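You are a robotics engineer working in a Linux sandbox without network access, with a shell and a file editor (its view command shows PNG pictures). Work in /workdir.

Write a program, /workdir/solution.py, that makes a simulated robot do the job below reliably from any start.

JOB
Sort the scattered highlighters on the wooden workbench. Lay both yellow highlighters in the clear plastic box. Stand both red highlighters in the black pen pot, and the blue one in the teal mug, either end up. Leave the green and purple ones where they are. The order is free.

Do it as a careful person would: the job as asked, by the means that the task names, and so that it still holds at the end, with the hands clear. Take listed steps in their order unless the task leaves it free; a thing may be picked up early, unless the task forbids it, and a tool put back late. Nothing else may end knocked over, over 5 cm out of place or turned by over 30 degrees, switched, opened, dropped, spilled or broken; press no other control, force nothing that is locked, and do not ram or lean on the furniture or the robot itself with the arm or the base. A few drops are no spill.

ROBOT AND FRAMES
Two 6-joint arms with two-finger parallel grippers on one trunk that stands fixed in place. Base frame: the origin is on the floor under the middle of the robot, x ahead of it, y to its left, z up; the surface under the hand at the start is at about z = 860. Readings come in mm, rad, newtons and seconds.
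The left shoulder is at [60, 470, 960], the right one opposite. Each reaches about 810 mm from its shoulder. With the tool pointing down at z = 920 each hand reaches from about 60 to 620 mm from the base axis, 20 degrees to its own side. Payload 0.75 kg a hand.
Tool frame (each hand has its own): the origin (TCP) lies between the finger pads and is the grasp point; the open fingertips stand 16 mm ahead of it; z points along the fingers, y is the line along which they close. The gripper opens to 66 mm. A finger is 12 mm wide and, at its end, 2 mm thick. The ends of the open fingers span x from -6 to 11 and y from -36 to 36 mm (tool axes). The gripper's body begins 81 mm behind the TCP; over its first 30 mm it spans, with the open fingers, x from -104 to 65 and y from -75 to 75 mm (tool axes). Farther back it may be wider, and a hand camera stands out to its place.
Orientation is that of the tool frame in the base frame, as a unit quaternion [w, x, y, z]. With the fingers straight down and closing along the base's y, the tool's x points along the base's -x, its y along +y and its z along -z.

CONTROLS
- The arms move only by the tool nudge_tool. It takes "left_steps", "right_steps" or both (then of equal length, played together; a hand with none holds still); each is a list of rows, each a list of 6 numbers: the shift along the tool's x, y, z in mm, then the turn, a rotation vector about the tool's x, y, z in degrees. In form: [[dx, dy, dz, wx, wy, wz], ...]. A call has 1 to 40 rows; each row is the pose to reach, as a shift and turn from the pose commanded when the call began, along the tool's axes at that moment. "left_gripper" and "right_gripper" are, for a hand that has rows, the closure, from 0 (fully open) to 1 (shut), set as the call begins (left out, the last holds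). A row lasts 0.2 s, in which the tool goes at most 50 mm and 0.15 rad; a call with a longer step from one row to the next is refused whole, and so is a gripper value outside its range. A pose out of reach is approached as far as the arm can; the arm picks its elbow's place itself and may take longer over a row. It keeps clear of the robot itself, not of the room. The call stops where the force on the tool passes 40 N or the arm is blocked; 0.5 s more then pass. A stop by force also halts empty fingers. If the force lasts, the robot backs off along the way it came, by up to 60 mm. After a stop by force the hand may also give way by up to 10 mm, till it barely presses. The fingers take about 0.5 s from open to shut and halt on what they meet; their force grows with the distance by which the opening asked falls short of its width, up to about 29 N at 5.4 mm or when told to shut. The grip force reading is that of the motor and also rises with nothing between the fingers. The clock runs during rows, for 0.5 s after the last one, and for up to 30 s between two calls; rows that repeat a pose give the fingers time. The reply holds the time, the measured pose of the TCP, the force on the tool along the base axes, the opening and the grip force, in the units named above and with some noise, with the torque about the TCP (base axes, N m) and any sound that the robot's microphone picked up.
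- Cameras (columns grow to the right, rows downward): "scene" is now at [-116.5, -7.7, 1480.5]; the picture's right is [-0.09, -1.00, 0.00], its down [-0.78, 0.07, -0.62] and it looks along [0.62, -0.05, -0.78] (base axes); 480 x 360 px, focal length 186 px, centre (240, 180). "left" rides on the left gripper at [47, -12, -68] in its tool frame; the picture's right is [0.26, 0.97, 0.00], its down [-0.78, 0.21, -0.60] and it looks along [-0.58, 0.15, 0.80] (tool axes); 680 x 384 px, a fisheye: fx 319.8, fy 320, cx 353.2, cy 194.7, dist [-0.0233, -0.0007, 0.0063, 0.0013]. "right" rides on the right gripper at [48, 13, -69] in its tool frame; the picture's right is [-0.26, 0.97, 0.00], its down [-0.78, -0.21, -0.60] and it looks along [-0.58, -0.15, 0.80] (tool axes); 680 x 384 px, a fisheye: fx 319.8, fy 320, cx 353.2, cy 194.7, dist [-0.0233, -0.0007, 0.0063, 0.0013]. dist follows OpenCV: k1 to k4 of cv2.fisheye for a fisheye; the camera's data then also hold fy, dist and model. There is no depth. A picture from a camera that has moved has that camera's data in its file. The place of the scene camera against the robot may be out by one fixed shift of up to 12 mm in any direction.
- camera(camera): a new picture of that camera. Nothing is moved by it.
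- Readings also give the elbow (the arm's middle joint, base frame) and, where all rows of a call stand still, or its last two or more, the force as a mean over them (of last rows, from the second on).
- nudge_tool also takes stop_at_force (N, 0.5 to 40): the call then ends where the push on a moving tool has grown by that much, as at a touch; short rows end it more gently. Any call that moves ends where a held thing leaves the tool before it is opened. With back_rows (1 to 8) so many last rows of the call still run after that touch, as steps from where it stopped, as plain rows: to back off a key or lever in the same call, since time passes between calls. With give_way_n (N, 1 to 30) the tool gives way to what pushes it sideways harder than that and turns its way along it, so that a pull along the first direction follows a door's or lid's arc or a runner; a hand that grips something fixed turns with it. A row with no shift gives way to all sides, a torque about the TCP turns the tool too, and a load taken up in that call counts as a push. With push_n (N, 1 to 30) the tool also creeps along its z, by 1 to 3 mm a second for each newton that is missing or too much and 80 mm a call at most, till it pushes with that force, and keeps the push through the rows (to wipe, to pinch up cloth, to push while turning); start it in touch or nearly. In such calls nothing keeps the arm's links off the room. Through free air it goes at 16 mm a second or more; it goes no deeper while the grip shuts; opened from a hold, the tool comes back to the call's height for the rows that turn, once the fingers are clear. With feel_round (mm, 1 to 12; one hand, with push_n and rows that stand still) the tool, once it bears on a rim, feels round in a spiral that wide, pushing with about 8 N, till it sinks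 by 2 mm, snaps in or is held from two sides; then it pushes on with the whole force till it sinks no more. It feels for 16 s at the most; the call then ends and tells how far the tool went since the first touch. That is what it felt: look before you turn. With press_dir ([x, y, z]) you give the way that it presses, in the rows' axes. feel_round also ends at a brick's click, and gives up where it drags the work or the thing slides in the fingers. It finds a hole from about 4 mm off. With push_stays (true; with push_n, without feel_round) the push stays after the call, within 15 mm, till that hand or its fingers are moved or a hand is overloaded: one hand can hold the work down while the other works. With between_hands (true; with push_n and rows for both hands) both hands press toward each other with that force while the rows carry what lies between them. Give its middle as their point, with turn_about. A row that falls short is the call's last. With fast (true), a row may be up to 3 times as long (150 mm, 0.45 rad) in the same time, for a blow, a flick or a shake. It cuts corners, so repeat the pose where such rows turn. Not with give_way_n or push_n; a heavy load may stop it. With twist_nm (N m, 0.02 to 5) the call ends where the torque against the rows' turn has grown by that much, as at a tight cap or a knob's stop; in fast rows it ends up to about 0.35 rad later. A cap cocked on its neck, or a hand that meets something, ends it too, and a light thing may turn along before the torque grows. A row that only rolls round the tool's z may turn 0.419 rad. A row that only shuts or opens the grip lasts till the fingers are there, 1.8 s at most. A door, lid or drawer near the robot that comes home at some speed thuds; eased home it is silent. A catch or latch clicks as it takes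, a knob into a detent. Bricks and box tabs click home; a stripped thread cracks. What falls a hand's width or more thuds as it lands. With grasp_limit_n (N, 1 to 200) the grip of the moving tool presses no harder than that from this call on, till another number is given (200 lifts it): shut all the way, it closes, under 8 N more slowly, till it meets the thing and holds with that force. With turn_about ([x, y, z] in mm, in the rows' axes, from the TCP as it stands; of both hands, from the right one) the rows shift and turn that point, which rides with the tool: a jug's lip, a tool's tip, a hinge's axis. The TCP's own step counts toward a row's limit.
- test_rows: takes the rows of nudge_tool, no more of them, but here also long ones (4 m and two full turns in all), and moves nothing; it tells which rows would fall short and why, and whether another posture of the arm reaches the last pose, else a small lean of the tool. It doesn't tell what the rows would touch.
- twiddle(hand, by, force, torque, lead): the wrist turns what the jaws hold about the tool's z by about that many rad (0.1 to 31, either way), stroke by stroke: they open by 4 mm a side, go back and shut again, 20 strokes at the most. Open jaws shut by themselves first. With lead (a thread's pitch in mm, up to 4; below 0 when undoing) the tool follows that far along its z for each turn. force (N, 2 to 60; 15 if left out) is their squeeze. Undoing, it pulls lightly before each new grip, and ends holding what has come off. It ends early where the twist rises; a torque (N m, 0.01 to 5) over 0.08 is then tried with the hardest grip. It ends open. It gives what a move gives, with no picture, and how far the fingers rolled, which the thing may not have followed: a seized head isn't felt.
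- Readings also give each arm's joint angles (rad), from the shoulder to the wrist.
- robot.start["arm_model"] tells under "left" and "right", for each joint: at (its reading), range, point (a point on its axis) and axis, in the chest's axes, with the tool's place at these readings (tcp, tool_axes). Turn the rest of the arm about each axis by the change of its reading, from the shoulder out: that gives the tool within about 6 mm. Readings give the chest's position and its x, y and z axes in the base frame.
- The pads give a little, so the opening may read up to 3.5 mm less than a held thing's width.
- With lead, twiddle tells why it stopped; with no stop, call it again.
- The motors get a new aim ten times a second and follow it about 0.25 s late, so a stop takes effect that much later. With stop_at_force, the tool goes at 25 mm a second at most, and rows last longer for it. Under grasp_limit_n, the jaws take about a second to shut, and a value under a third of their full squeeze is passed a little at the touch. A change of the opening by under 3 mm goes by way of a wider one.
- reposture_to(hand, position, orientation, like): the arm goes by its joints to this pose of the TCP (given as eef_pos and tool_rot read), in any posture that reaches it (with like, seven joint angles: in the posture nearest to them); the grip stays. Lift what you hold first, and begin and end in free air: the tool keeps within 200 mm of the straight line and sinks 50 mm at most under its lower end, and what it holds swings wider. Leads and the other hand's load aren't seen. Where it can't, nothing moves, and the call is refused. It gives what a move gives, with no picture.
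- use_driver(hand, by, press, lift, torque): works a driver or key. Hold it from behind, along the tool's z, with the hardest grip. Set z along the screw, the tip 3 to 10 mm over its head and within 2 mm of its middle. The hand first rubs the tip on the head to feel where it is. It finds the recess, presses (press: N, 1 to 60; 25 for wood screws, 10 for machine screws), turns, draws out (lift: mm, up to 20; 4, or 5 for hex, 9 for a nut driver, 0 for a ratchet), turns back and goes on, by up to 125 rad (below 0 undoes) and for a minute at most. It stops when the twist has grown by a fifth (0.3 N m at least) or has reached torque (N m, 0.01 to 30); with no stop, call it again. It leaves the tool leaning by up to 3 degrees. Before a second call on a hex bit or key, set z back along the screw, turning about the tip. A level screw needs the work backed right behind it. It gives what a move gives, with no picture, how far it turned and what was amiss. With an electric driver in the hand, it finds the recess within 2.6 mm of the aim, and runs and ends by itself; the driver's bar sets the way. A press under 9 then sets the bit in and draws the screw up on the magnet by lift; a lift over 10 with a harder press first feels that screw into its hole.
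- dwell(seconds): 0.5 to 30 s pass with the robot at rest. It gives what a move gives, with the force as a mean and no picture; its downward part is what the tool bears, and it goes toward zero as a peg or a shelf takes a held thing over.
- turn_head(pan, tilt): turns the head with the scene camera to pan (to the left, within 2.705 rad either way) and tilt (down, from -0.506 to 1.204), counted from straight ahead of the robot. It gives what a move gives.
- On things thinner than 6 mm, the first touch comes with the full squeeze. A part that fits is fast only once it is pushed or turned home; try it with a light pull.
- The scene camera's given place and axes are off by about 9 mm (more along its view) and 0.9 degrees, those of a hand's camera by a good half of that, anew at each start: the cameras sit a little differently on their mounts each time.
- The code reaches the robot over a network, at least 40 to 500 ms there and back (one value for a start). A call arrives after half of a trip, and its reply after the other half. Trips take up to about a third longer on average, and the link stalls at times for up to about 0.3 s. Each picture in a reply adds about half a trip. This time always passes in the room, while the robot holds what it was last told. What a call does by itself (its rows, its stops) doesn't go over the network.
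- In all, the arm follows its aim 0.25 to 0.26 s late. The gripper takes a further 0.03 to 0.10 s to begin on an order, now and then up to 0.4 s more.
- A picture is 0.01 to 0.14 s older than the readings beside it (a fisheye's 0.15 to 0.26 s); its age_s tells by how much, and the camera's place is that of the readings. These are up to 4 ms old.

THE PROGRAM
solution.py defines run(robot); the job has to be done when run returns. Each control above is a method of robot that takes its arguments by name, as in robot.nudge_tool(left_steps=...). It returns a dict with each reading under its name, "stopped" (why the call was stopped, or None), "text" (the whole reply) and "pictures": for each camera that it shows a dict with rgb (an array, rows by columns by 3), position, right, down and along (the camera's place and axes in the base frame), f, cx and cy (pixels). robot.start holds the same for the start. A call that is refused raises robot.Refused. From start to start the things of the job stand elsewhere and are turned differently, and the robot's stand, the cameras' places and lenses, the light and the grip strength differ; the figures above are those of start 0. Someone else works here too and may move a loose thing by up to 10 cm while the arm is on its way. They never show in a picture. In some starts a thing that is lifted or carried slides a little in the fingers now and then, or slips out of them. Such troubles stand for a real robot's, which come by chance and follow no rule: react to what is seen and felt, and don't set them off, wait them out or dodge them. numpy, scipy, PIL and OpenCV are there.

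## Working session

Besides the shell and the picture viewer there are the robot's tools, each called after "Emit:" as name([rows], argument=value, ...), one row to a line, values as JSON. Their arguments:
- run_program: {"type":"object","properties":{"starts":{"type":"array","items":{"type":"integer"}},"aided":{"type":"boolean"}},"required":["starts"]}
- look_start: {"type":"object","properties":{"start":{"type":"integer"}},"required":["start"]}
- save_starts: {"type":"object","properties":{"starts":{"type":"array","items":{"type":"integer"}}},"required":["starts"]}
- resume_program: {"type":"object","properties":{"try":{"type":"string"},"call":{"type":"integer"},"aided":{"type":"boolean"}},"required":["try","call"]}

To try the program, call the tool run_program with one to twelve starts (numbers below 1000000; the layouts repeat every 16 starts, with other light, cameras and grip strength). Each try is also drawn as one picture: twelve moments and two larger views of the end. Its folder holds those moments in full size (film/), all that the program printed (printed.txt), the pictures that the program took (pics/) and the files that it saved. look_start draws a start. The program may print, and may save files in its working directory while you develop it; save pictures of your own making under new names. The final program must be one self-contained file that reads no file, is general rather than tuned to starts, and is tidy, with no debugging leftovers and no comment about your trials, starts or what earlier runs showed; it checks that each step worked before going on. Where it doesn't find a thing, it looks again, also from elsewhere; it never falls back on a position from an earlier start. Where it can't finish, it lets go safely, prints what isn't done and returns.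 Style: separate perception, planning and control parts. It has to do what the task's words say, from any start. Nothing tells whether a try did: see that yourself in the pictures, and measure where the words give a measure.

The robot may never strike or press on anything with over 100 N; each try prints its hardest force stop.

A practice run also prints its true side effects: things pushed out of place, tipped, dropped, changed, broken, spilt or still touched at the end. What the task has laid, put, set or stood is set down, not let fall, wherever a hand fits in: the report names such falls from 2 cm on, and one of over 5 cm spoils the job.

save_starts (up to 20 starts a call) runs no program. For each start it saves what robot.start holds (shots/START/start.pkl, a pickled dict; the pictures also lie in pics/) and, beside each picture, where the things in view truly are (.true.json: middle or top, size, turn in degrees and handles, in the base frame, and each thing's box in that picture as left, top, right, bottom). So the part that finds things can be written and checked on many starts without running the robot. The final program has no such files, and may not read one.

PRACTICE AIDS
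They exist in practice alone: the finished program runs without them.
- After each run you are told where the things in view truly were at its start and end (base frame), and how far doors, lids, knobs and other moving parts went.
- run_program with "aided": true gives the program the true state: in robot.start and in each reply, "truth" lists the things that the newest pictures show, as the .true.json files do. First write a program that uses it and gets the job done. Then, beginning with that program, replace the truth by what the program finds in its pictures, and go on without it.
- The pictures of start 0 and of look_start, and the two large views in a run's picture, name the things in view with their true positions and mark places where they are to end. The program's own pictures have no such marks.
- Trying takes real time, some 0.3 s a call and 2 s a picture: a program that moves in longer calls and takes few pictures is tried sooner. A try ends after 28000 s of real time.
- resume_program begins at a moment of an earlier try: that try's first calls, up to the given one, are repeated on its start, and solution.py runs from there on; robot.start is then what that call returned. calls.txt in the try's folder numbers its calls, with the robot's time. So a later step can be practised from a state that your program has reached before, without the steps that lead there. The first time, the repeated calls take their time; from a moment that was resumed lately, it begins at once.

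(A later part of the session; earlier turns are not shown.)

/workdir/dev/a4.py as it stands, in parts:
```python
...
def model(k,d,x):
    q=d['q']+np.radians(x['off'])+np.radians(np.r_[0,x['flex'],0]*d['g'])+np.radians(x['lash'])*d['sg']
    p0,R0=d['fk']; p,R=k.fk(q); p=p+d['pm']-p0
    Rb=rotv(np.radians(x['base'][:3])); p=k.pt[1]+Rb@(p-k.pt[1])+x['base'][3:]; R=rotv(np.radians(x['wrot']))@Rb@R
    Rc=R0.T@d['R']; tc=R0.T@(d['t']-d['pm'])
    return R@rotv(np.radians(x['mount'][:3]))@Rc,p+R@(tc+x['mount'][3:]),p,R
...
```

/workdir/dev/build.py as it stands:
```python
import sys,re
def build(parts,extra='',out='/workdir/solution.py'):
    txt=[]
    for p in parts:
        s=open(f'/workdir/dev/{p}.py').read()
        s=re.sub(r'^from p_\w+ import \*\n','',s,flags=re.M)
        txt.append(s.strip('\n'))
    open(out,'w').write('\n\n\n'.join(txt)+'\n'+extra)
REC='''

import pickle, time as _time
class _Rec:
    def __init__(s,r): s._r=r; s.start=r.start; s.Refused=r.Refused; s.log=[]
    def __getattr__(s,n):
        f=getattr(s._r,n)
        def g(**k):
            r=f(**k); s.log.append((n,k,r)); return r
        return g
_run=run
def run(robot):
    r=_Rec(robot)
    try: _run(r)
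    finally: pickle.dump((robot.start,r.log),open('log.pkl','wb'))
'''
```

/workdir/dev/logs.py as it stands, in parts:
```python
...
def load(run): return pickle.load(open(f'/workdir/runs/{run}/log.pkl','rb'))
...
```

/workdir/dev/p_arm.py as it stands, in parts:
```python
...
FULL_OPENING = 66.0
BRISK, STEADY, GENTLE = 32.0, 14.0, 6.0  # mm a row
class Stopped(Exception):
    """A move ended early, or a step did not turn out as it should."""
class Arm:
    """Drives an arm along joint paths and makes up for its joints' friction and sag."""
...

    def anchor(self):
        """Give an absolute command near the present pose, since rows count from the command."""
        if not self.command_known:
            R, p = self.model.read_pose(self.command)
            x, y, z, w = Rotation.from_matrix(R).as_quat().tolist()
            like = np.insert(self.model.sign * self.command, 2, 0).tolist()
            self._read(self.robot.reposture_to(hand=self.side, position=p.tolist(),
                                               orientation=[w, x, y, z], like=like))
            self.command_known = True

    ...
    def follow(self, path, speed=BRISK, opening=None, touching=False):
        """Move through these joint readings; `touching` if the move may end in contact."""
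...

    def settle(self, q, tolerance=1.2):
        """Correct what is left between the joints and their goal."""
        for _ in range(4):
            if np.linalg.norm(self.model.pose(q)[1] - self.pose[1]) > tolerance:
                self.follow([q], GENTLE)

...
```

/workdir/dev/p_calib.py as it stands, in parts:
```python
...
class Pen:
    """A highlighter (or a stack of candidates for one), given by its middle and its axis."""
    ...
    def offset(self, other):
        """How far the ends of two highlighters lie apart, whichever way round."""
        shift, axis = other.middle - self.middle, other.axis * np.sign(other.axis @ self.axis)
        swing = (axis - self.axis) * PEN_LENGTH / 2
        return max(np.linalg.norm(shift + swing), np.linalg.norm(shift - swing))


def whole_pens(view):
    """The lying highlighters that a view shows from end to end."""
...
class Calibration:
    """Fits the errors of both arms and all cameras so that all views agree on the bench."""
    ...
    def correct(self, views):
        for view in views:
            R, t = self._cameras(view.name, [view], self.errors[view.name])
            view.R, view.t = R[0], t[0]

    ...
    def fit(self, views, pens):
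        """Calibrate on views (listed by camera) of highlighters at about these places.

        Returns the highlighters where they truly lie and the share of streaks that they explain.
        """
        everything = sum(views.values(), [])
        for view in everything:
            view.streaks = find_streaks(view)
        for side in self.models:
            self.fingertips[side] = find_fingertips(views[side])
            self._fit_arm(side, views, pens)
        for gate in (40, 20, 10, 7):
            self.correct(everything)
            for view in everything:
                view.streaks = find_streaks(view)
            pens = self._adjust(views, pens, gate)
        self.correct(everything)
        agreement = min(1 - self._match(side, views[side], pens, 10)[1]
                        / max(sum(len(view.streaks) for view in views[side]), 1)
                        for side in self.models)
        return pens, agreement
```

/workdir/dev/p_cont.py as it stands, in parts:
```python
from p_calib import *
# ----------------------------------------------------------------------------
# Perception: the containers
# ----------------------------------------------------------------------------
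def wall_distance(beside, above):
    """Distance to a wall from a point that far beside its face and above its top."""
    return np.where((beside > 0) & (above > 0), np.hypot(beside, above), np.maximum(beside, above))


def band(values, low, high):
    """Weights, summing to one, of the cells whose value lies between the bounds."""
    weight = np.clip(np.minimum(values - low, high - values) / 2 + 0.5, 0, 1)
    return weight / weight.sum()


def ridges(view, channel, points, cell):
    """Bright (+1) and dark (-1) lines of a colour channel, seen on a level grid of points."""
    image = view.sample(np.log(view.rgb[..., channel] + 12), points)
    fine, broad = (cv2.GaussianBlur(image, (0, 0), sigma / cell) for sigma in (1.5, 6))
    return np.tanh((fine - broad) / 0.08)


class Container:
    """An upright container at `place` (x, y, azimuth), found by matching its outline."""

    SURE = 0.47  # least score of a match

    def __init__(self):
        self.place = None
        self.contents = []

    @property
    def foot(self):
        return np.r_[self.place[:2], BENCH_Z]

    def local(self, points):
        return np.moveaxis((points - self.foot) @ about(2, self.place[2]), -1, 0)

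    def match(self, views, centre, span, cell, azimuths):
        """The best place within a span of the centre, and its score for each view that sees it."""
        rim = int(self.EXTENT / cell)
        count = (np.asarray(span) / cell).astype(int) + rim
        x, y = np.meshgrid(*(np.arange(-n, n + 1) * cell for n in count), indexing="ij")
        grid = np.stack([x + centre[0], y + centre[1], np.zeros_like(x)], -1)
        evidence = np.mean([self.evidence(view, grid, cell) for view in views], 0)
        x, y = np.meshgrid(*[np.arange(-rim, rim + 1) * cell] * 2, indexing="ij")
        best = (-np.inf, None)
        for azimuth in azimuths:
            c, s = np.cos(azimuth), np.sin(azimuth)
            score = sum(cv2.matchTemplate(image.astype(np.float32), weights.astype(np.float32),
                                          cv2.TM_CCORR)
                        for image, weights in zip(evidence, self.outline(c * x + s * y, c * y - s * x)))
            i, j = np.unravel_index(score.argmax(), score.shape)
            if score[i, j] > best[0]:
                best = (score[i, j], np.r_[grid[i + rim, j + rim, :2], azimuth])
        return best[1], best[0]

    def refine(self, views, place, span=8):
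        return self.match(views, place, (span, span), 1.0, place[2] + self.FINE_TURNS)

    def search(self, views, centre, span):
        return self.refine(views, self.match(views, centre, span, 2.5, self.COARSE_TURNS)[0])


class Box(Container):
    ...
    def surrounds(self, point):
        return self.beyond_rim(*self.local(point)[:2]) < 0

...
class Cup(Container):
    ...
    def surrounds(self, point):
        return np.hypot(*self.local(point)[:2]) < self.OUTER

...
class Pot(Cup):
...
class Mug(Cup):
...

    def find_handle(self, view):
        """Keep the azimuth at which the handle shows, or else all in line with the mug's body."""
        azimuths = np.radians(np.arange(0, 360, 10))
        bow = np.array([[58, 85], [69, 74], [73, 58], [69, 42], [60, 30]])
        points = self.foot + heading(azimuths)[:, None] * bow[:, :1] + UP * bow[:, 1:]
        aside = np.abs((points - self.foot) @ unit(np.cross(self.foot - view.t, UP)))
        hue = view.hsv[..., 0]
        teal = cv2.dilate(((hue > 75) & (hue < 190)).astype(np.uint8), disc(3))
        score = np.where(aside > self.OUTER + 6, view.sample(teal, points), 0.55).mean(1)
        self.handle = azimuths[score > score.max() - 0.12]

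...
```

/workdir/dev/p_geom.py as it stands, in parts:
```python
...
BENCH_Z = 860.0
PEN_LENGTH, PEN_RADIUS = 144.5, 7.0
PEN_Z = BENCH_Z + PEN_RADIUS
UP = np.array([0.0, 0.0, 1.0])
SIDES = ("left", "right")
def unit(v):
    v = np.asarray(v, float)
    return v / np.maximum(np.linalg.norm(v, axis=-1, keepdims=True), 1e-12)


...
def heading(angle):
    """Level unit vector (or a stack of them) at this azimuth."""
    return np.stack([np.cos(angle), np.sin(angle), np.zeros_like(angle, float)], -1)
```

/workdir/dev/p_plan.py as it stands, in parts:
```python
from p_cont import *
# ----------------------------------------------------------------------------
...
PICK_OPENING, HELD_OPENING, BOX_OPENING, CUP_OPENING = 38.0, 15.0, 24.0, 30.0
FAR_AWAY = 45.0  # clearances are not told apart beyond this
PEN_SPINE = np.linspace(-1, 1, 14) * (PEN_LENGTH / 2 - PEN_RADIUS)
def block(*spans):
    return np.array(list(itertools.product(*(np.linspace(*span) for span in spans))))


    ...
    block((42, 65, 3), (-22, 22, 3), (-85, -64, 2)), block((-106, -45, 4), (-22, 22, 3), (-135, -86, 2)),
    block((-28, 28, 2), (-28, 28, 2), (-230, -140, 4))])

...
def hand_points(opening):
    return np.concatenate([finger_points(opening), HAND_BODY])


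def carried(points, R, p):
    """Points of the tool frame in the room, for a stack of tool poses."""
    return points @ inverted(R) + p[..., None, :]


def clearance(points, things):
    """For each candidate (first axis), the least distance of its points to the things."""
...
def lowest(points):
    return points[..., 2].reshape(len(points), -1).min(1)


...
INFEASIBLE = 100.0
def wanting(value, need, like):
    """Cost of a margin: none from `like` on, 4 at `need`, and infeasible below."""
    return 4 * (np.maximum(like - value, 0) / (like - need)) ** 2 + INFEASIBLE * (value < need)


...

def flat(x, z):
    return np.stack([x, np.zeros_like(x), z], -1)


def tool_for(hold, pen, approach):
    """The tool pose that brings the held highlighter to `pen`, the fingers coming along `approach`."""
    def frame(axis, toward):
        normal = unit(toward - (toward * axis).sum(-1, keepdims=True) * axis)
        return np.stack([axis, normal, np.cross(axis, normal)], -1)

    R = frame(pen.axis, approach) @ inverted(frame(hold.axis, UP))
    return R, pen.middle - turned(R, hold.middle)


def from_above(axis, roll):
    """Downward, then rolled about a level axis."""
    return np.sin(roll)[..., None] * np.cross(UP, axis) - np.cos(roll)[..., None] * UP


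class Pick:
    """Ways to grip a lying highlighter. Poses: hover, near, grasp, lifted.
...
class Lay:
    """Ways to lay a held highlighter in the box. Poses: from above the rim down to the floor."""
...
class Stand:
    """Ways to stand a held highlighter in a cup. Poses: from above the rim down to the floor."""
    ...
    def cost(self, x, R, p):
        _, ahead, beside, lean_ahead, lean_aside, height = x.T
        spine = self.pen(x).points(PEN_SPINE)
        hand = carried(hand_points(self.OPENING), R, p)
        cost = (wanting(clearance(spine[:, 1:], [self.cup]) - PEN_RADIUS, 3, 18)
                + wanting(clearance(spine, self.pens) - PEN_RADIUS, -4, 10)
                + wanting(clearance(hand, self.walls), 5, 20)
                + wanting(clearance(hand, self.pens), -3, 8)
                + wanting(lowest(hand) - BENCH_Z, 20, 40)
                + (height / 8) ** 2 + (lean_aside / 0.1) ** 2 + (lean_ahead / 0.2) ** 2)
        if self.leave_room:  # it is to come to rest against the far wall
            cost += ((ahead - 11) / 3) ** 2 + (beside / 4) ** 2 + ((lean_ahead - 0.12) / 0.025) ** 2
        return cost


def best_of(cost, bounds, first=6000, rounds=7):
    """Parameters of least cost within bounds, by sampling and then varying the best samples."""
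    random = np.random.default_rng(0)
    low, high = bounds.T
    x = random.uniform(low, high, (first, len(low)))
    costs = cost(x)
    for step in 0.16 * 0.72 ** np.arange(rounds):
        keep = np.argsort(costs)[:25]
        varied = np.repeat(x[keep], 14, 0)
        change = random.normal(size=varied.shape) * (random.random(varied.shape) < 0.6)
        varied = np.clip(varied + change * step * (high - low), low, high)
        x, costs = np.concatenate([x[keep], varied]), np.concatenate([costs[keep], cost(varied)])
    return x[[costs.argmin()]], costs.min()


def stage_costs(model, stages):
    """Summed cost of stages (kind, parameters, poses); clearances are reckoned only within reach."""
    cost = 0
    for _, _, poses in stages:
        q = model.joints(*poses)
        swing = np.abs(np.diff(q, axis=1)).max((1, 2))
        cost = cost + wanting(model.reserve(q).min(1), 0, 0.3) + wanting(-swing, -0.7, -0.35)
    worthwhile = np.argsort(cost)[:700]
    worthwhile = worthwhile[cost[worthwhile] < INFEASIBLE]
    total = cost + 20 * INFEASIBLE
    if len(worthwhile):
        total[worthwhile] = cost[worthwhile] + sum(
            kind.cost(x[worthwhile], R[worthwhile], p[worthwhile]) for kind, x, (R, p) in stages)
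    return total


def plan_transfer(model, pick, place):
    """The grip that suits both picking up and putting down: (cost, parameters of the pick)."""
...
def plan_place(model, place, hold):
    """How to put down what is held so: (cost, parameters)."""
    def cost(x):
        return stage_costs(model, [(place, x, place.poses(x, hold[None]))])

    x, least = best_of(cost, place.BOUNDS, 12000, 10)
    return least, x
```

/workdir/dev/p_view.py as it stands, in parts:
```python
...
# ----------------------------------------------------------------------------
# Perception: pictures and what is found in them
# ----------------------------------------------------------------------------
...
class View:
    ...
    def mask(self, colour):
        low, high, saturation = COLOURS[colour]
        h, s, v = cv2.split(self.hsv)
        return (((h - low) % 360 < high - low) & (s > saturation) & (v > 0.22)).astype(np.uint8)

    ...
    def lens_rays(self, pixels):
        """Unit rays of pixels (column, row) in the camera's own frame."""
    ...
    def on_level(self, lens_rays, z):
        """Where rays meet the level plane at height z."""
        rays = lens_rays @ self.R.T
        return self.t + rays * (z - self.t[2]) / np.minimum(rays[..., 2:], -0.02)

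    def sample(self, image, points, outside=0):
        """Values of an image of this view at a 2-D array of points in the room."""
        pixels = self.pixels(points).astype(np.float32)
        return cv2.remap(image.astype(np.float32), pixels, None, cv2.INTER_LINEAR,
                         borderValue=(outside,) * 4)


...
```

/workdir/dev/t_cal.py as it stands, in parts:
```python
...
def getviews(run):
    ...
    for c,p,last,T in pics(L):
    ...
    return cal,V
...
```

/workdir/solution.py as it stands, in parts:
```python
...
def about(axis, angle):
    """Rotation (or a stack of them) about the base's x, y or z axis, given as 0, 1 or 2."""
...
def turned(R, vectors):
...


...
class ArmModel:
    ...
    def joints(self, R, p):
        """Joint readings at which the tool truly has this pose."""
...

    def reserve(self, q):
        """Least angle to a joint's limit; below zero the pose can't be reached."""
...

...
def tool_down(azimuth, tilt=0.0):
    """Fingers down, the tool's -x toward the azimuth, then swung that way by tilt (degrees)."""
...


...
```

```bash
cd /workdir/dev; python - <<'E'
s=open('p_plan.py').read()
a=s.index('def best_of'); b=s.index('def stage_costs'); bo=s[a:b]; s=s[:a]+s[b:]
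s=s.replace('from p_cont import *','from p_bench import *')
s=s.replace("block((-28, 28, 2), (-28, 28, 2), (-230, -140, 4))])","block((-28, 28, 2), (-28, 28, 2), (-165, -140, 2)), block((-38, 38, 2), (-38, 38, 2), (-240, -190, 2))])")
s=s.replace("wanting(lowest(hand) - BENCH_Z, 20, 40)","wanting(lowest(hand) - BENCH_Z, 20, 70)")
a=s.index('def flat('); b=s.index('def tool_for'); fl=s[a:b]; s=s[:a]+s[b:]
s=s.replace('''def stage_costs''','''class Rest:
    """Ways to lay a held highlighter on the bench, where it can be gripped anew."""

    # x, y, azimuth, roll
    BOUNDS = np.array([[270, 480], [-300, 300], [-np.pi, np.pi], [-0.35, 0.35]])
    RISES = np.array([60, 25, 4])
    OPENING = BOX_OPENING

    def __init__(self, near, obstacles):
        self.near, self.obstacles = near, obstacles

    def pen(self, x):
        middle = (x[:, :3] * [1, 1, 0])[:, None] + (PEN_Z + self.RISES[:, None]) * UP
        return Pen(None, middle, heading(x[:, 2:3]) + 0 * middle)

    def poses(self, x, hold):
        pen = self.pen(x)
        return tool_for(hold[:, None], pen, from_above(pen.axis, x[:, 3:4]))

    def cost(self, x, R, p):
        hand = carried(hand_points(self.OPENING), R, p)
        return (wanting(clearance(self.pen(x).points(PEN_SPINE), self.obstacles), 10, FAR_AWAY)
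                + wanting(clearance(hand, self.obstacles), 3, 20)
                + wanting(lowest(hand) - BENCH_Z, -12, 2)
                + ((x[:, :2] - self.near) ** 2).sum(1) / 70 ** 2 + 2 * np.cos(x[:, 2]) ** 2
                + (x[:, 3] / 0.15) ** 2)


def stage_costs''')
s+='''

# ----------------------------------------------------------------------------
# Planning: viewpoints and routes
# ----------------------------------------------------------------------------
HAND_CAMERA = np.array([47.0, 0.0, -69.0])


def plan_view(model, target):
    """Joints from which the hand camera looks steeply down on a point, past the fingertips."""
    def pose(x):
        azimuth, lean, roll, distance = x.T
        sight = about(2, azimuth) @ about(1, np.pi - lean)
        R = sight @ about(2, roll) @ about(1, 0.36)
        return R, target - distance[:, None] * sight[..., 2] - R @ HAND_CAMERA

    def cost(x):
        R, p = pose(x)
        return (wanting(model.reserve(model.joints(R, p)), 0, 0.3)
                + wanting(lowest(carried(hand_points(66), R, p)) - BENCH_Z, 175, 195)
                + (x[:, 1] / 0.25) ** 2 + ((x[:, 3] - 270) / 70) ** 2)

    x, least = best_of(cost, np.array([[-np.pi, np.pi], [0, 1.1], [-np.pi, np.pi], [220, 520]]), 2500)
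    return least, model.joints(*pose(x))[0]


def plan_route(model, start, goal, obstacles, opening, hold=None):
    """Joint waypoints to the goal; on the way the shoulder lifts the arm as far as is needed."""
    points = hand_points(opening)
    if hold is not None:
        points = np.concatenate([points, hold.points(1.1 * PEN_SPINE)])
    lifts = block((0, 0.48, 7), (0, 0.48, 7))
    first, last = (q - lift[:, None] * np.eye(6)[1] for q, lift in zip((start, goal), lifts.T))
    ends = np.concatenate([np.linspace(start, first, 4, axis=1)[:, 1:],
                           np.linspace(goal, last, 4, axis=1)[:, 1:]], 1)
    ends = carried(points, *model.pose(ends))
    between = carried(points, *model.pose(np.linspace(first, last, 24, axis=1)))
    cost = (wanting(clearance(between, obstacles), 8, 40) + wanting(clearance(ends, obstacles), 0, 12)
            + wanting(lowest(between) - BENCH_Z, 10, 50) + 7 * lifts.sum(1))
    best = cost.argmin()
    return [first[best], last[best], goal]
'''
open('p_plan.py','w').write(s)
g=open('p_geom.py').read().rstrip('\n')+'\n\n\n'+fl+bo.rstrip('\n')+'\n'
open('p_geom.py','w').write(g)
E
cat > p_bench.py <<'E'
from p_cont import *
# ----------------------------------------------------------------------------
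# Perception: highlighters lying, held or standing, and the state of the bench
# ----------------------------------------------------------------------------
class Evidence:
    """Scores how well a highlighter of one colour would explain some views."""

    SEEN = 0.3  # least score of a highlighter that is there

    def __init__(self, views, colour):
        self.views, self.colour = views, colour
        self.images = [np.where(view.mask(colour), 1, np.where(view.hidden, 0, -1)).astype(np.float32)
                       for view in views]

    def score(self, pens, start=-70):
        """From 1 for a highlighter in full view to -1 for bare bench; `start` can cut one end off."""
        on = [(a, b) for a in np.linspace(start, 70, 10) for b in (-4.5, 0, 4.5)]
        off = [(a, b) for a in np.linspace(start, 70, 5) for b in (-10, 10)]
        off += [(a, 0) for a in (75, 78, 82, -75, -78, -82) if a > 0 or start <= -70]
        along, across = np.array(on + off).T
        points, total = pens.points(along), 0
        for view, image in zip(self.views, self.images):
            sideways = unit(np.cross(pens.axis, pens.middle - view.t))[:, None]
            values = view.sample(image, points + across[:, None] * sideways)
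            total += values[:, :len(on)].mean(1) - np.maximum(values[:, len(on):], 0).mean(1)
        return total / len(self.views)

    def erase(self, pen):
        """Take out the pixels that this highlighter explains."""
        points = pen.points(np.linspace(-70, 70, 40))
        for view, image in zip(self.views, self.images):
            radii = view.f[0] * (PEN_RADIUS + 4) / np.linalg.norm(points - view.t, axis=1)
            for pixel, radius in zip(view.pixels(points), radii):
                cv2.circle(image, pixel.round().astype(int).tolist(), int(radius) + 1, 0, -1)

    def _fit(self, make, bounds, first, doubt=lambda x: 0, start=-70):
        x, _ = best_of(lambda x: doubt(x) - self.score(make(x), start), np.array(bounds), first)
        return make(x)[0], self.score(make(x), start)[0]

    def lying(self, centre, span):
        """The best highlighter lying about this point, at its height: (pen, score)."""
        def make(x):
            return Pen(self.colour, centre + x * [1, 1, 0], heading(x[:, 2]))
        return self._fit(make, [[-span, span], [-span, span], [0, np.pi]], 5000)

    def lying_near(self, pen):
        """The best highlighter that lies nearly as this one does: (pen, score)."""
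        def make(x):
            return Pen(self.colour, pen.middle + x * [1, 1, 0], heading(pen.place[2] + x[:, 2]))
        return self._fit(make, [[-16, 16], [-16, 16], [-0.2, 0.2]], 1000,
                         lambda x: ((x / [70, 70, 1]) ** 2).sum(1))

    def standing(self, cup):
        """The best highlighter leaning on a cup's rim, judged by its upper part: (pen, score)."""
        def make(x):
            rim, foot = ((cup.INNER - PEN_RADIUS) * heading(x[:, i]) * x[:, i + 1, None] for i in (0, 2))
            axis = unit(rim + (cup.TOP - cup.FLOOR) * UP - foot)
            foot = foot + cup.foot + (cup.FLOOR - BENCH_Z) * UP
            return Pen(self.colour, foot + axis * PEN_LENGTH / 2, axis)
        return self._fit(make, [[-4, 4], [0, 1.1], [-4, 4], [0, 1]], 3000, start=5)

    def held(self, hold, R, p):
        """The hold, moved in the plane between the fingers if it has slid: (hold, score)."""
        grip = hold.middle - hold.axis * ((hold.middle - 12 * UP) @ hold.axis)

        def slid(x):
            turn = about(1, x[:, 2])
            middle = grip + turned(turn, hold.middle - grip + x[:, :1] * hold.axis)
            return Pen(self.colour, middle + x[:, 1:2] * UP, turn @ hold.axis)

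        def cost(x):
            doubt = 0.06 * np.log1p((x / [6, 4, 0.07]) ** 2).sum(1) / len(self.views)
            return doubt - self.score(slid(x).moved(R, p))

        x, _ = best_of(cost, np.array([[-45, 45], [-12, 8], [-1.2, 1.2]]), 4000)
        return slid(x)[0], self.score(slid(x).moved(R, p))[0]


class Bench:
    """What is known about the containers and the highlighters."""

    CENTRE, SPAN = np.array([560.0, 0.0]), np.array([360.0, 540.0])  # the part within reach
    WANTED = {"yellow": 2, "red": 2, "blue": 1}

    def __init__(self):
        self.box, self.pot, self.mug = self.containers = [Box(), Pot(), Mug()]
        self.home = {"yellow": self.box, "red": self.pot, "blue": self.mug}
        self.pens = []  # those that lie on the bench

    @property
    def found(self):
        return [container for container in self.containers if container.place is not None]

    def obstacles(self):
        return self.found + self.pens + [pen for c in self.found for pen in c.contents]

    def missing(self, colour):
        """How many highlighters of this colour have not been seen in their container."""
        return self.WANTED[colour] - sum(pen.colour == colour for pen in self.home[colour].contents)

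    def locate(self, container, view):
        """Look for a container all over the bench; True if it is found."""
        place, score = container.search([view], self.CENTRE, self.SPAN)
        if score > container.SURE:
            container.move_to(place, view)
        return score > container.SURE

    def track(self, container, view):
        """Look for a container near its last place: "same", "moved" or "hidden"."""
        near, near_score = container.refine([view], container.place, 4)
        place, score = container.search([view], container.place, (130, 130))
        shift = np.linalg.norm(place[:2] - container.place[:2])
        turn = abs(np.sin(place[2] - container.place[2]))
        if score > container.SURE and (shift > 4.5 or turn > 0.06) and score > near_score:
            container.move_to(place, view)
            return "moved"
        return "same" if near_score > 0.7 * container.SURE else "hidden"

    def scan_pens(self, view):
        """Forget target highlighters that are no longer there, and add those that are new."""
        for colour in self.WANTED:
            evidence = Evidence([view], colour)
            self.pens = [pen for pen in self.pens
                         if pen.colour != colour or evidence.score(pen[None])[0] > -0.1]
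            for pen in self.obstacles():
                if isinstance(pen, Pen) and pen.colour == colour:
                    evidence.erase(pen)
            for centre in self._patches(view, evidence.images[0]):
                pen, score = evidence.lying(centre, 60)
                if score > Evidence.SEEN and not any(c.surrounds(pen.middle) for c in self.found):
                    self.pens.append(pen)
                    evidence.erase(pen)

    def _patches(self, view, image):
        """Points on the bench where a patch of the colour shows."""
        _, _, stats, pixels = cv2.connectedComponentsWithStats((image > 0).astype(np.uint8))
        pixels = pixels[1:][stats[1:, cv2.CC_STAT_AREA] > (150 if view.fisheye else 12)]
        points = view.on_level(view.lens_rays(pixels), PEN_Z)
        return points[(np.abs(points[:, :2] - self.CENTRE) < self.SPAN).all(1)]

    def scan_contents(self, container, views):
        """See which highlighters are in a container."""
        container.contents = []
        for colour in ("purple", *self.WANTED):
            evidence = Evidence(views, colour)
            for _ in range(self.WANTED.get(colour, 1)):
                if container is self.box:
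                    pen, score = evidence.lying(container.foot + 14 * UP, 42)
                else:
                    pen, score = evidence.standing(container)
                if score < Evidence.SEEN:
                    break
                container.contents.append(pen)
                evidence.erase(pen)
E
python - <<'E'
s=open('/workdir/dev/p_cont.py').read()
s=s.replace('''    def match(self, views''','''    def move_to(self, place, view):
        """Take a new place, as found in this view; the contents go along."""
        if self.contents:
            turn = about(2, (place[2] - self.place[2] + np.pi / 2) % np.pi - np.pi / 2)
            shift = np.r_[place[:2], BENCH_Z] - turn @ self.foot
            self.contents = [pen.moved(turn, shift) for pen in self.contents]
        self.place = place

    def match(self, views''')
s=s.replace('''    def find_handle(self, view):
        """Keep the azimuth at which the handle shows, or else all in line with the mug's body."""
''','''    def move_to(self, place, view):
        """Also keep the azimuth at which the handle shows, or else all in line with the body."""
        super().move_to(place, view)
''')
open('/workdir/dev/p_cont.py','w').write(s)
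E
cat > p_job.py <<'E'
from p_plan import *
from p_arm import *
# ----------------------------------------------------------------------------
# Control: the job
# ----------------------------------------------------------------------------
PARKED = (220, 370, 1100, 0, 0)  # x, y, z, azimuth and tilt of the left tool; the right is mirrored
SURVEY = [(260, 130, 1080, 0, -10), (330, 200, 1060, -60, 0), (400, 200, 1060, -110, -10),
          (430, 130, 1070, -35, 10), (420, 150, 1070, 30, -20), (330, 100, 1060, 90, -30),
          (330, 60, 1060, 45, -10), (330, 170, 1010, 80, -35)]
HEAD_TILT = 0.6
MOST_TRANSFERS = 16


def note(*a):
    print(*[np.round(x, 2).tolist() if isinstance(x, (np.ndarray, float, np.floating)) else x for x in a], file=NOTES, flush=True)


NOTES = open("notes.txt", "w")


class Job:
    def __init__(self, robot):
        self.robot = robot
        self.arms = [Arm(robot, side) for side in SIDES]
        self.calibration = Calibration({arm.side: arm.model for arm in self.arms})
        self.bench = Bench()

    # -- looking and moving ---------------------------------------------------
    def look(self, arm=None):
        """A view from this arm's camera, or from the scene camera."""
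        name = arm.side if arm else "scene"
        picture = self.robot.camera(camera=name)["pictures"][name]
        note("  pic", len(self.robot.log) - 1, name)
        return self.calibration.view(name, picture, arm.q if arm else None)

    def travel(self, arm, goal, opening=None, hold=None):
        route = plan_route(arm.model, arm.q, goal, self.bench.obstacles(),
                           max(arm.opening, opening or 0), hold)
        arm.follow(route, BRISK, opening)

    def visit(self, arm, x, y, z, azimuth, tilt):
        mirror = arm.model.outward
        goal = arm.model.joints(tool_down(mirror * azimuth, tilt), np.array([x, mirror * y, z]))
        self.travel(arm, goal, FULL_OPENING)

    def park(self, arm):
        self.visit(arm, *PARKED)
        arm.anchor()

    def look_down_on(self, target, arms):
        """A view of a point from above, by whichever arm sees it best: (arm, view)."""
        _, goal, arm = min(((*plan_view(arm.model, target), arm) for arm in arms), key=lambda a: a[0])
        self.travel(arm, goal, FULL_OPENING)
        return arm, self.look(arm)

    # -- getting to know the bench ----------------------------------------------
    def survey(self):
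        """Calibrate arms and cameras, and find the containers and the highlighters."""
        self.robot.turn_head(pan=0, tilt=HEAD_TILT)
        for arm in self.arms:
            arm.anchor()
            self.park(arm)
        scene = self.look()
        for container in self.bench.containers:
            self.bench.locate(container, scene)
        pens = [pen for pen in whole_pens(scene)
                if not any(c.surrounds(pen.middle) for c in self.bench.found)]
        views = {"scene": [scene]}
        for arm in self.arms:
            views[arm.side] = []
            for pose in SURVEY:
                self.visit(arm, *pose)
                views[arm.side].append(self.look(arm))
            self.park(arm)
        self.bench.pens, agreement = self.calibration.fit(views, pens)
        note("agreement", agreement, [(p.colour, p.place.round(1).tolist()) for p in self.bench.pens])
        scene = self.look()
        for container in self.bench.containers:
            note(container.NAME, self.bench.locate(container, scene), container.place)
        self.inspect(self.bench.box, self.arms)

    def inspect(self, container, arms):
        """Look into a container, and leave the hands parked."""
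        arm, view = self.look_down_on(container.foot + 50 * UP, arms)
        self.park(arm)
        scene = self.look()
        self.watch_containers(scene)
        self.bench.scan_contents(container, [view] if container is self.bench.box else [view, scene])
        note("contents", container.NAME, [(p.colour, p.middle.round().tolist(), p.axis.round(2).tolist()) for p in container.contents])
        self.bench.scan_pens(scene)

    def watch_containers(self, scene):
        """Follow all containers in a scene view; the outcome for each of them."""
        outcome = {c: self.bench.track(c, scene) for c in self.bench.found}
        note("  track", [(o, c.place.round(2).tolist()) if o == "moved" else o for c, o in outcome.items()])
        return outcome

    # -- moving one highlighter -------------------------------------------------
    def placement(self, container, colour, without=None):
        obstacles = [thing for thing in self.bench.obstacles() if thing is not without]
        if container is None:
            return Rest(np.array([370, 0.3 * self.bench.home[colour].place[1]]), obstacles)
        if container is self.bench.box:
            return Lay(container, obstacles)
        return Stand(container, obstacles, leave_room=self.bench.missing(colour) > 1)

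    def choose(self, pen):
        """Arm, grip and destination: the container, or a better place on the bench (None)."""
        pick = Pick(pen, self.bench.obstacles())
        for container in (self.bench.home[pen.colour], None):
            place = self.placement(container, pen.colour, pen)
            cost, grip, arm = min(((*plan_transfer(arm.model, pick, place), arm) for arm in self.arms),
                                  key=lambda plan: plan[0])
            note("plan", pen.colour, pen.place, arm.side, cost, grip)
            if cost < INFEASIBLE:
                return arm, grip, container
        return None

    def fetch(self, arm, pen, grip):
        """Pick up a highlighter, looking again on the way down; returns the hold."""
        def waypoints():
            R, p = Pick(pen, []).poses(grip)
            p[0, 2] -= 2.5 * UP  # so that the fingertips rest on the bench
            return arm.model.joints(R[0], p[0])

        self.travel(arm, waypoints()[0], PICK_OPENING)
        for step in (1, 2):
            if "moved" in self.watch_containers(self.look()).values():
                raise Stopped("a container has been moved")
            seen, score = Evidence([self.look(arm)], pen.colour).lying_near(pen)
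            note("  pen", score, seen.middle - pen.middle, pen.offset(seen))
            if score < Evidence.SEEN:
                raise Stopped(f"the {pen.colour} highlighter is no longer where it was")
            pen.middle, pen.axis = seen.middle, seen.axis
            arm.follow([waypoints()[step]], STEADY if step == 1 else GENTLE, touching=step == 2)
        z0 = arm.pose[1] - arm.model.pose(waypoints()[2])[1]
        arm.grip(0)
        R, p = arm.pose
        hold = pen.moved(R.T, -R.T @ p)
        note("  grip", z0, arm.opening, hold.middle, hold.axis, Pick(pen, []).hold(grip).middle)
        hold = Pen(pen.colour, hold.middle * [1, 0, 1], hold.axis * [1, 0, 1] * np.sign(grip[0, 0]))
        if not arm.holds_pen:
            raise Stopped(f"the fingers missed the {pen.colour} highlighter")
        self.bench.pens.remove(pen)
        arm.follow([waypoints()[3]], STEADY)
        return hold

    def deliver(self, arm, hold, container):
        """Carry the held highlighter to its place, check everything there, and put it down."""
        for attempt in range(6):
            place = self.placement(container, hold.colour)
            cost, x = plan_place(arm.model, place, hold)
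            note("place", cost, x)
            if cost >= INFEASIBLE:
                raise Stopped(f"the {hold.colour} highlighter can't be put there as it is held")
            R, p = place.poses(x, hold[None])
            way = arm.model.joints(R[0], p[0])
            self.travel(arm, way[0], hold=hold)
            arm.settle(way[0])
            if not arm.holds_pen:
                raise Stopped(f"the {hold.colour} highlighter has slipped out")
            scene = self.look()
            seen, score = Evidence([scene, self.look(arm)], hold.colour).held(hold, *arm.pose)
            note("  held", arm.opening, score, seen.middle - hold.middle, seen.axis - hold.axis, hold.offset(seen))
            moved = "moved" in self.watch_containers(scene).values()
            if hold.offset(seen) > 7:
                hold = seen
            elif not moved:
                break
        arm.follow(way[1:2], GENTLE)
        self.watch_containers(self.look())
        arm.follow(way[2:], GENTLE, touching=True)
        note("  down", arm.pose[1] - p[0, -1])
        self.watch_containers(self.look())
        self.look(arm)
        arm.grip(place.OPENING)
        if isinstance(place, Stand):
            back = unit(UP - R[0, -1, :, 2])
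            way = arm.model.joints(R[0, [-1, -1]], p[0, -1] + np.outer([70, 0], back))
        arm.follow(way[-2::-1], STEADY)

    def back_off(self, arm):
        """Lift the hand clear of whatever it is near."""
        arm.follow([arm.q - [0, 0.15, 0, 0, 0, 0]], STEADY)

    def transfer(self, pen):
        plan = self.choose(pen)
        if plan is None:
            self.bench.pens.remove(pen)
            return
        arm, grip, container = plan
        try:
            self.deliver(arm, self.fetch(arm, pen, grip), container)
        except Stopped as trouble:
            print(trouble)
            note("TROUBLE", str(trouble), arm.opening)
            self.look(arm)
            self.back_off(arm)
        self.inspect(self.bench.home[pen.colour], [arm])

    def run(self):
        self.survey()
        for _ in range(MOST_TRANSFERS):
            loose = [pen for pen in self.bench.pens if pen.colour in Bench.WANTED]
            if not loose:
                break
            self.transfer(min(loose, key=lambda pen: list(Bench.WANTED).index(pen.colour)))
        print({colour: self.bench.missing(colour) for colour in Bench.WANTED})


def run(robot):
    Job(robot).run()
E
python - <<'E'
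s=open('/workdir/dev/p_arm.py').read()
s=s.replace('''    def anchor(self):''','''    @property
    def holds_pen(self):
        return 6 < self.opening < 21

    def anchor(self):''').replace('tolerance=1.2','tolerance=2.5').replace('for _ in range(4):','for _ in range(3):')
open('/workdir/dev/p_arm.py','w').write(s)
E
cat > mk.py <<'E'
from build import *
build(['p_geom','p_kin','p_view','p_calib','p_cont','p_bench','p_plan','p_arm','p_job'],REC)
E
python mk.py; cd /tmp; python -m pyflakes /workdir/solution.py 2>&1 | head; cd /workdir/dev; python - <<'E'
from t_cal import *
from p_plan import *
import time
OUT=pickle.load(open('/tmp/CAL.pkl','rb'))
for s in (9,12):
    cal,V=getviews(f'005_start{s}'); err,pens,_=OUT[s]
    for k in err: cal.errors[k][:]=err[k]
    cal.correct(sum(V.values(),[])); B=Bench(); v=V['scene'][0]; t=time.time()
    print([B.locate(c,v) for c in B.containers],np.degrees(B.mug.handle),[B.track(c,V['scene'][1]) for c in B.containers],time.time()-t); t=time.time()
    B.scan_pens(v); print([(p.colour,round(min(p.offset(k) for k in pens),1)) for p in B.pens],time.time()-t); t=time.time()
    B.scan_contents(B.box,[V['right'][12]]); print([(p.colour,p.place) for p in B.box.contents],time.time()-t); t=time.time()
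    m=cal.models['left']; c,q=plan_view(m,B.pot.foot+50*UP); print(c,q,plan_route(m,V['left'][8].q,q,B.obstacles(),40),time.time()-t)
E
```

```text
python3.13: No module named pyflakes
[np.True_, np.True_, np.True_] [  0.  10. 120. 130. 140. 150. 160. 170. 180. 190. 300. 310. 320. 330. 340. 350.] ['same', 'same', 'same'] 0.5170078277587891
[('yellow', np.float64(1.6)), ('yellow', np.float64(1.5)), ('red', np.float64(1.8)), ('red', np.float64(1.9)), ('blue', np.float64(2.9))] 0.18004941940307617
[('purple', array([560.2, -81.5,   1.4]))] 0.15630030632019043
1.2907445815687587e-08 [-0.6  0.4  0.9  0.3  1.6  2.2] [array([-0.5,  0.2,  1.9, -0.6,  0.9,  1.5]), array([-0.6,  0.4,  0.9,  0.3,  1.6,  2.2]), array([-0.6,  0.4,  0.9,  0.3,  1.6,  2.2])] 0.0375370979309082
[np.True_, np.True_, np.True_] [280.] ['same', 'same', 'same'] 0.5443329811096191
[('yellow', np.float64(4.8)), ('yellow', np.float64(1.8)), ('red', np.float64(1.7)), ('red', np.float64(3.1))] 0.18355846405029297
[('purple', array([561.4, -44.7,   2.9]))] 0.16326332092285156
0.7472934778924687 [-0.7  0.6  0.7  0.2  1.3  2.7] [array([-0.5,  0.2,  1.9, -0.6,  0.9,  1.5]), array([-0.7,  0.6,  0.7,  0.2,  1.3,  2.7]), array([-0.7,  0.6,  0.7,  0.2,  1.3,  2.7])] 0.0329134464263916
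```

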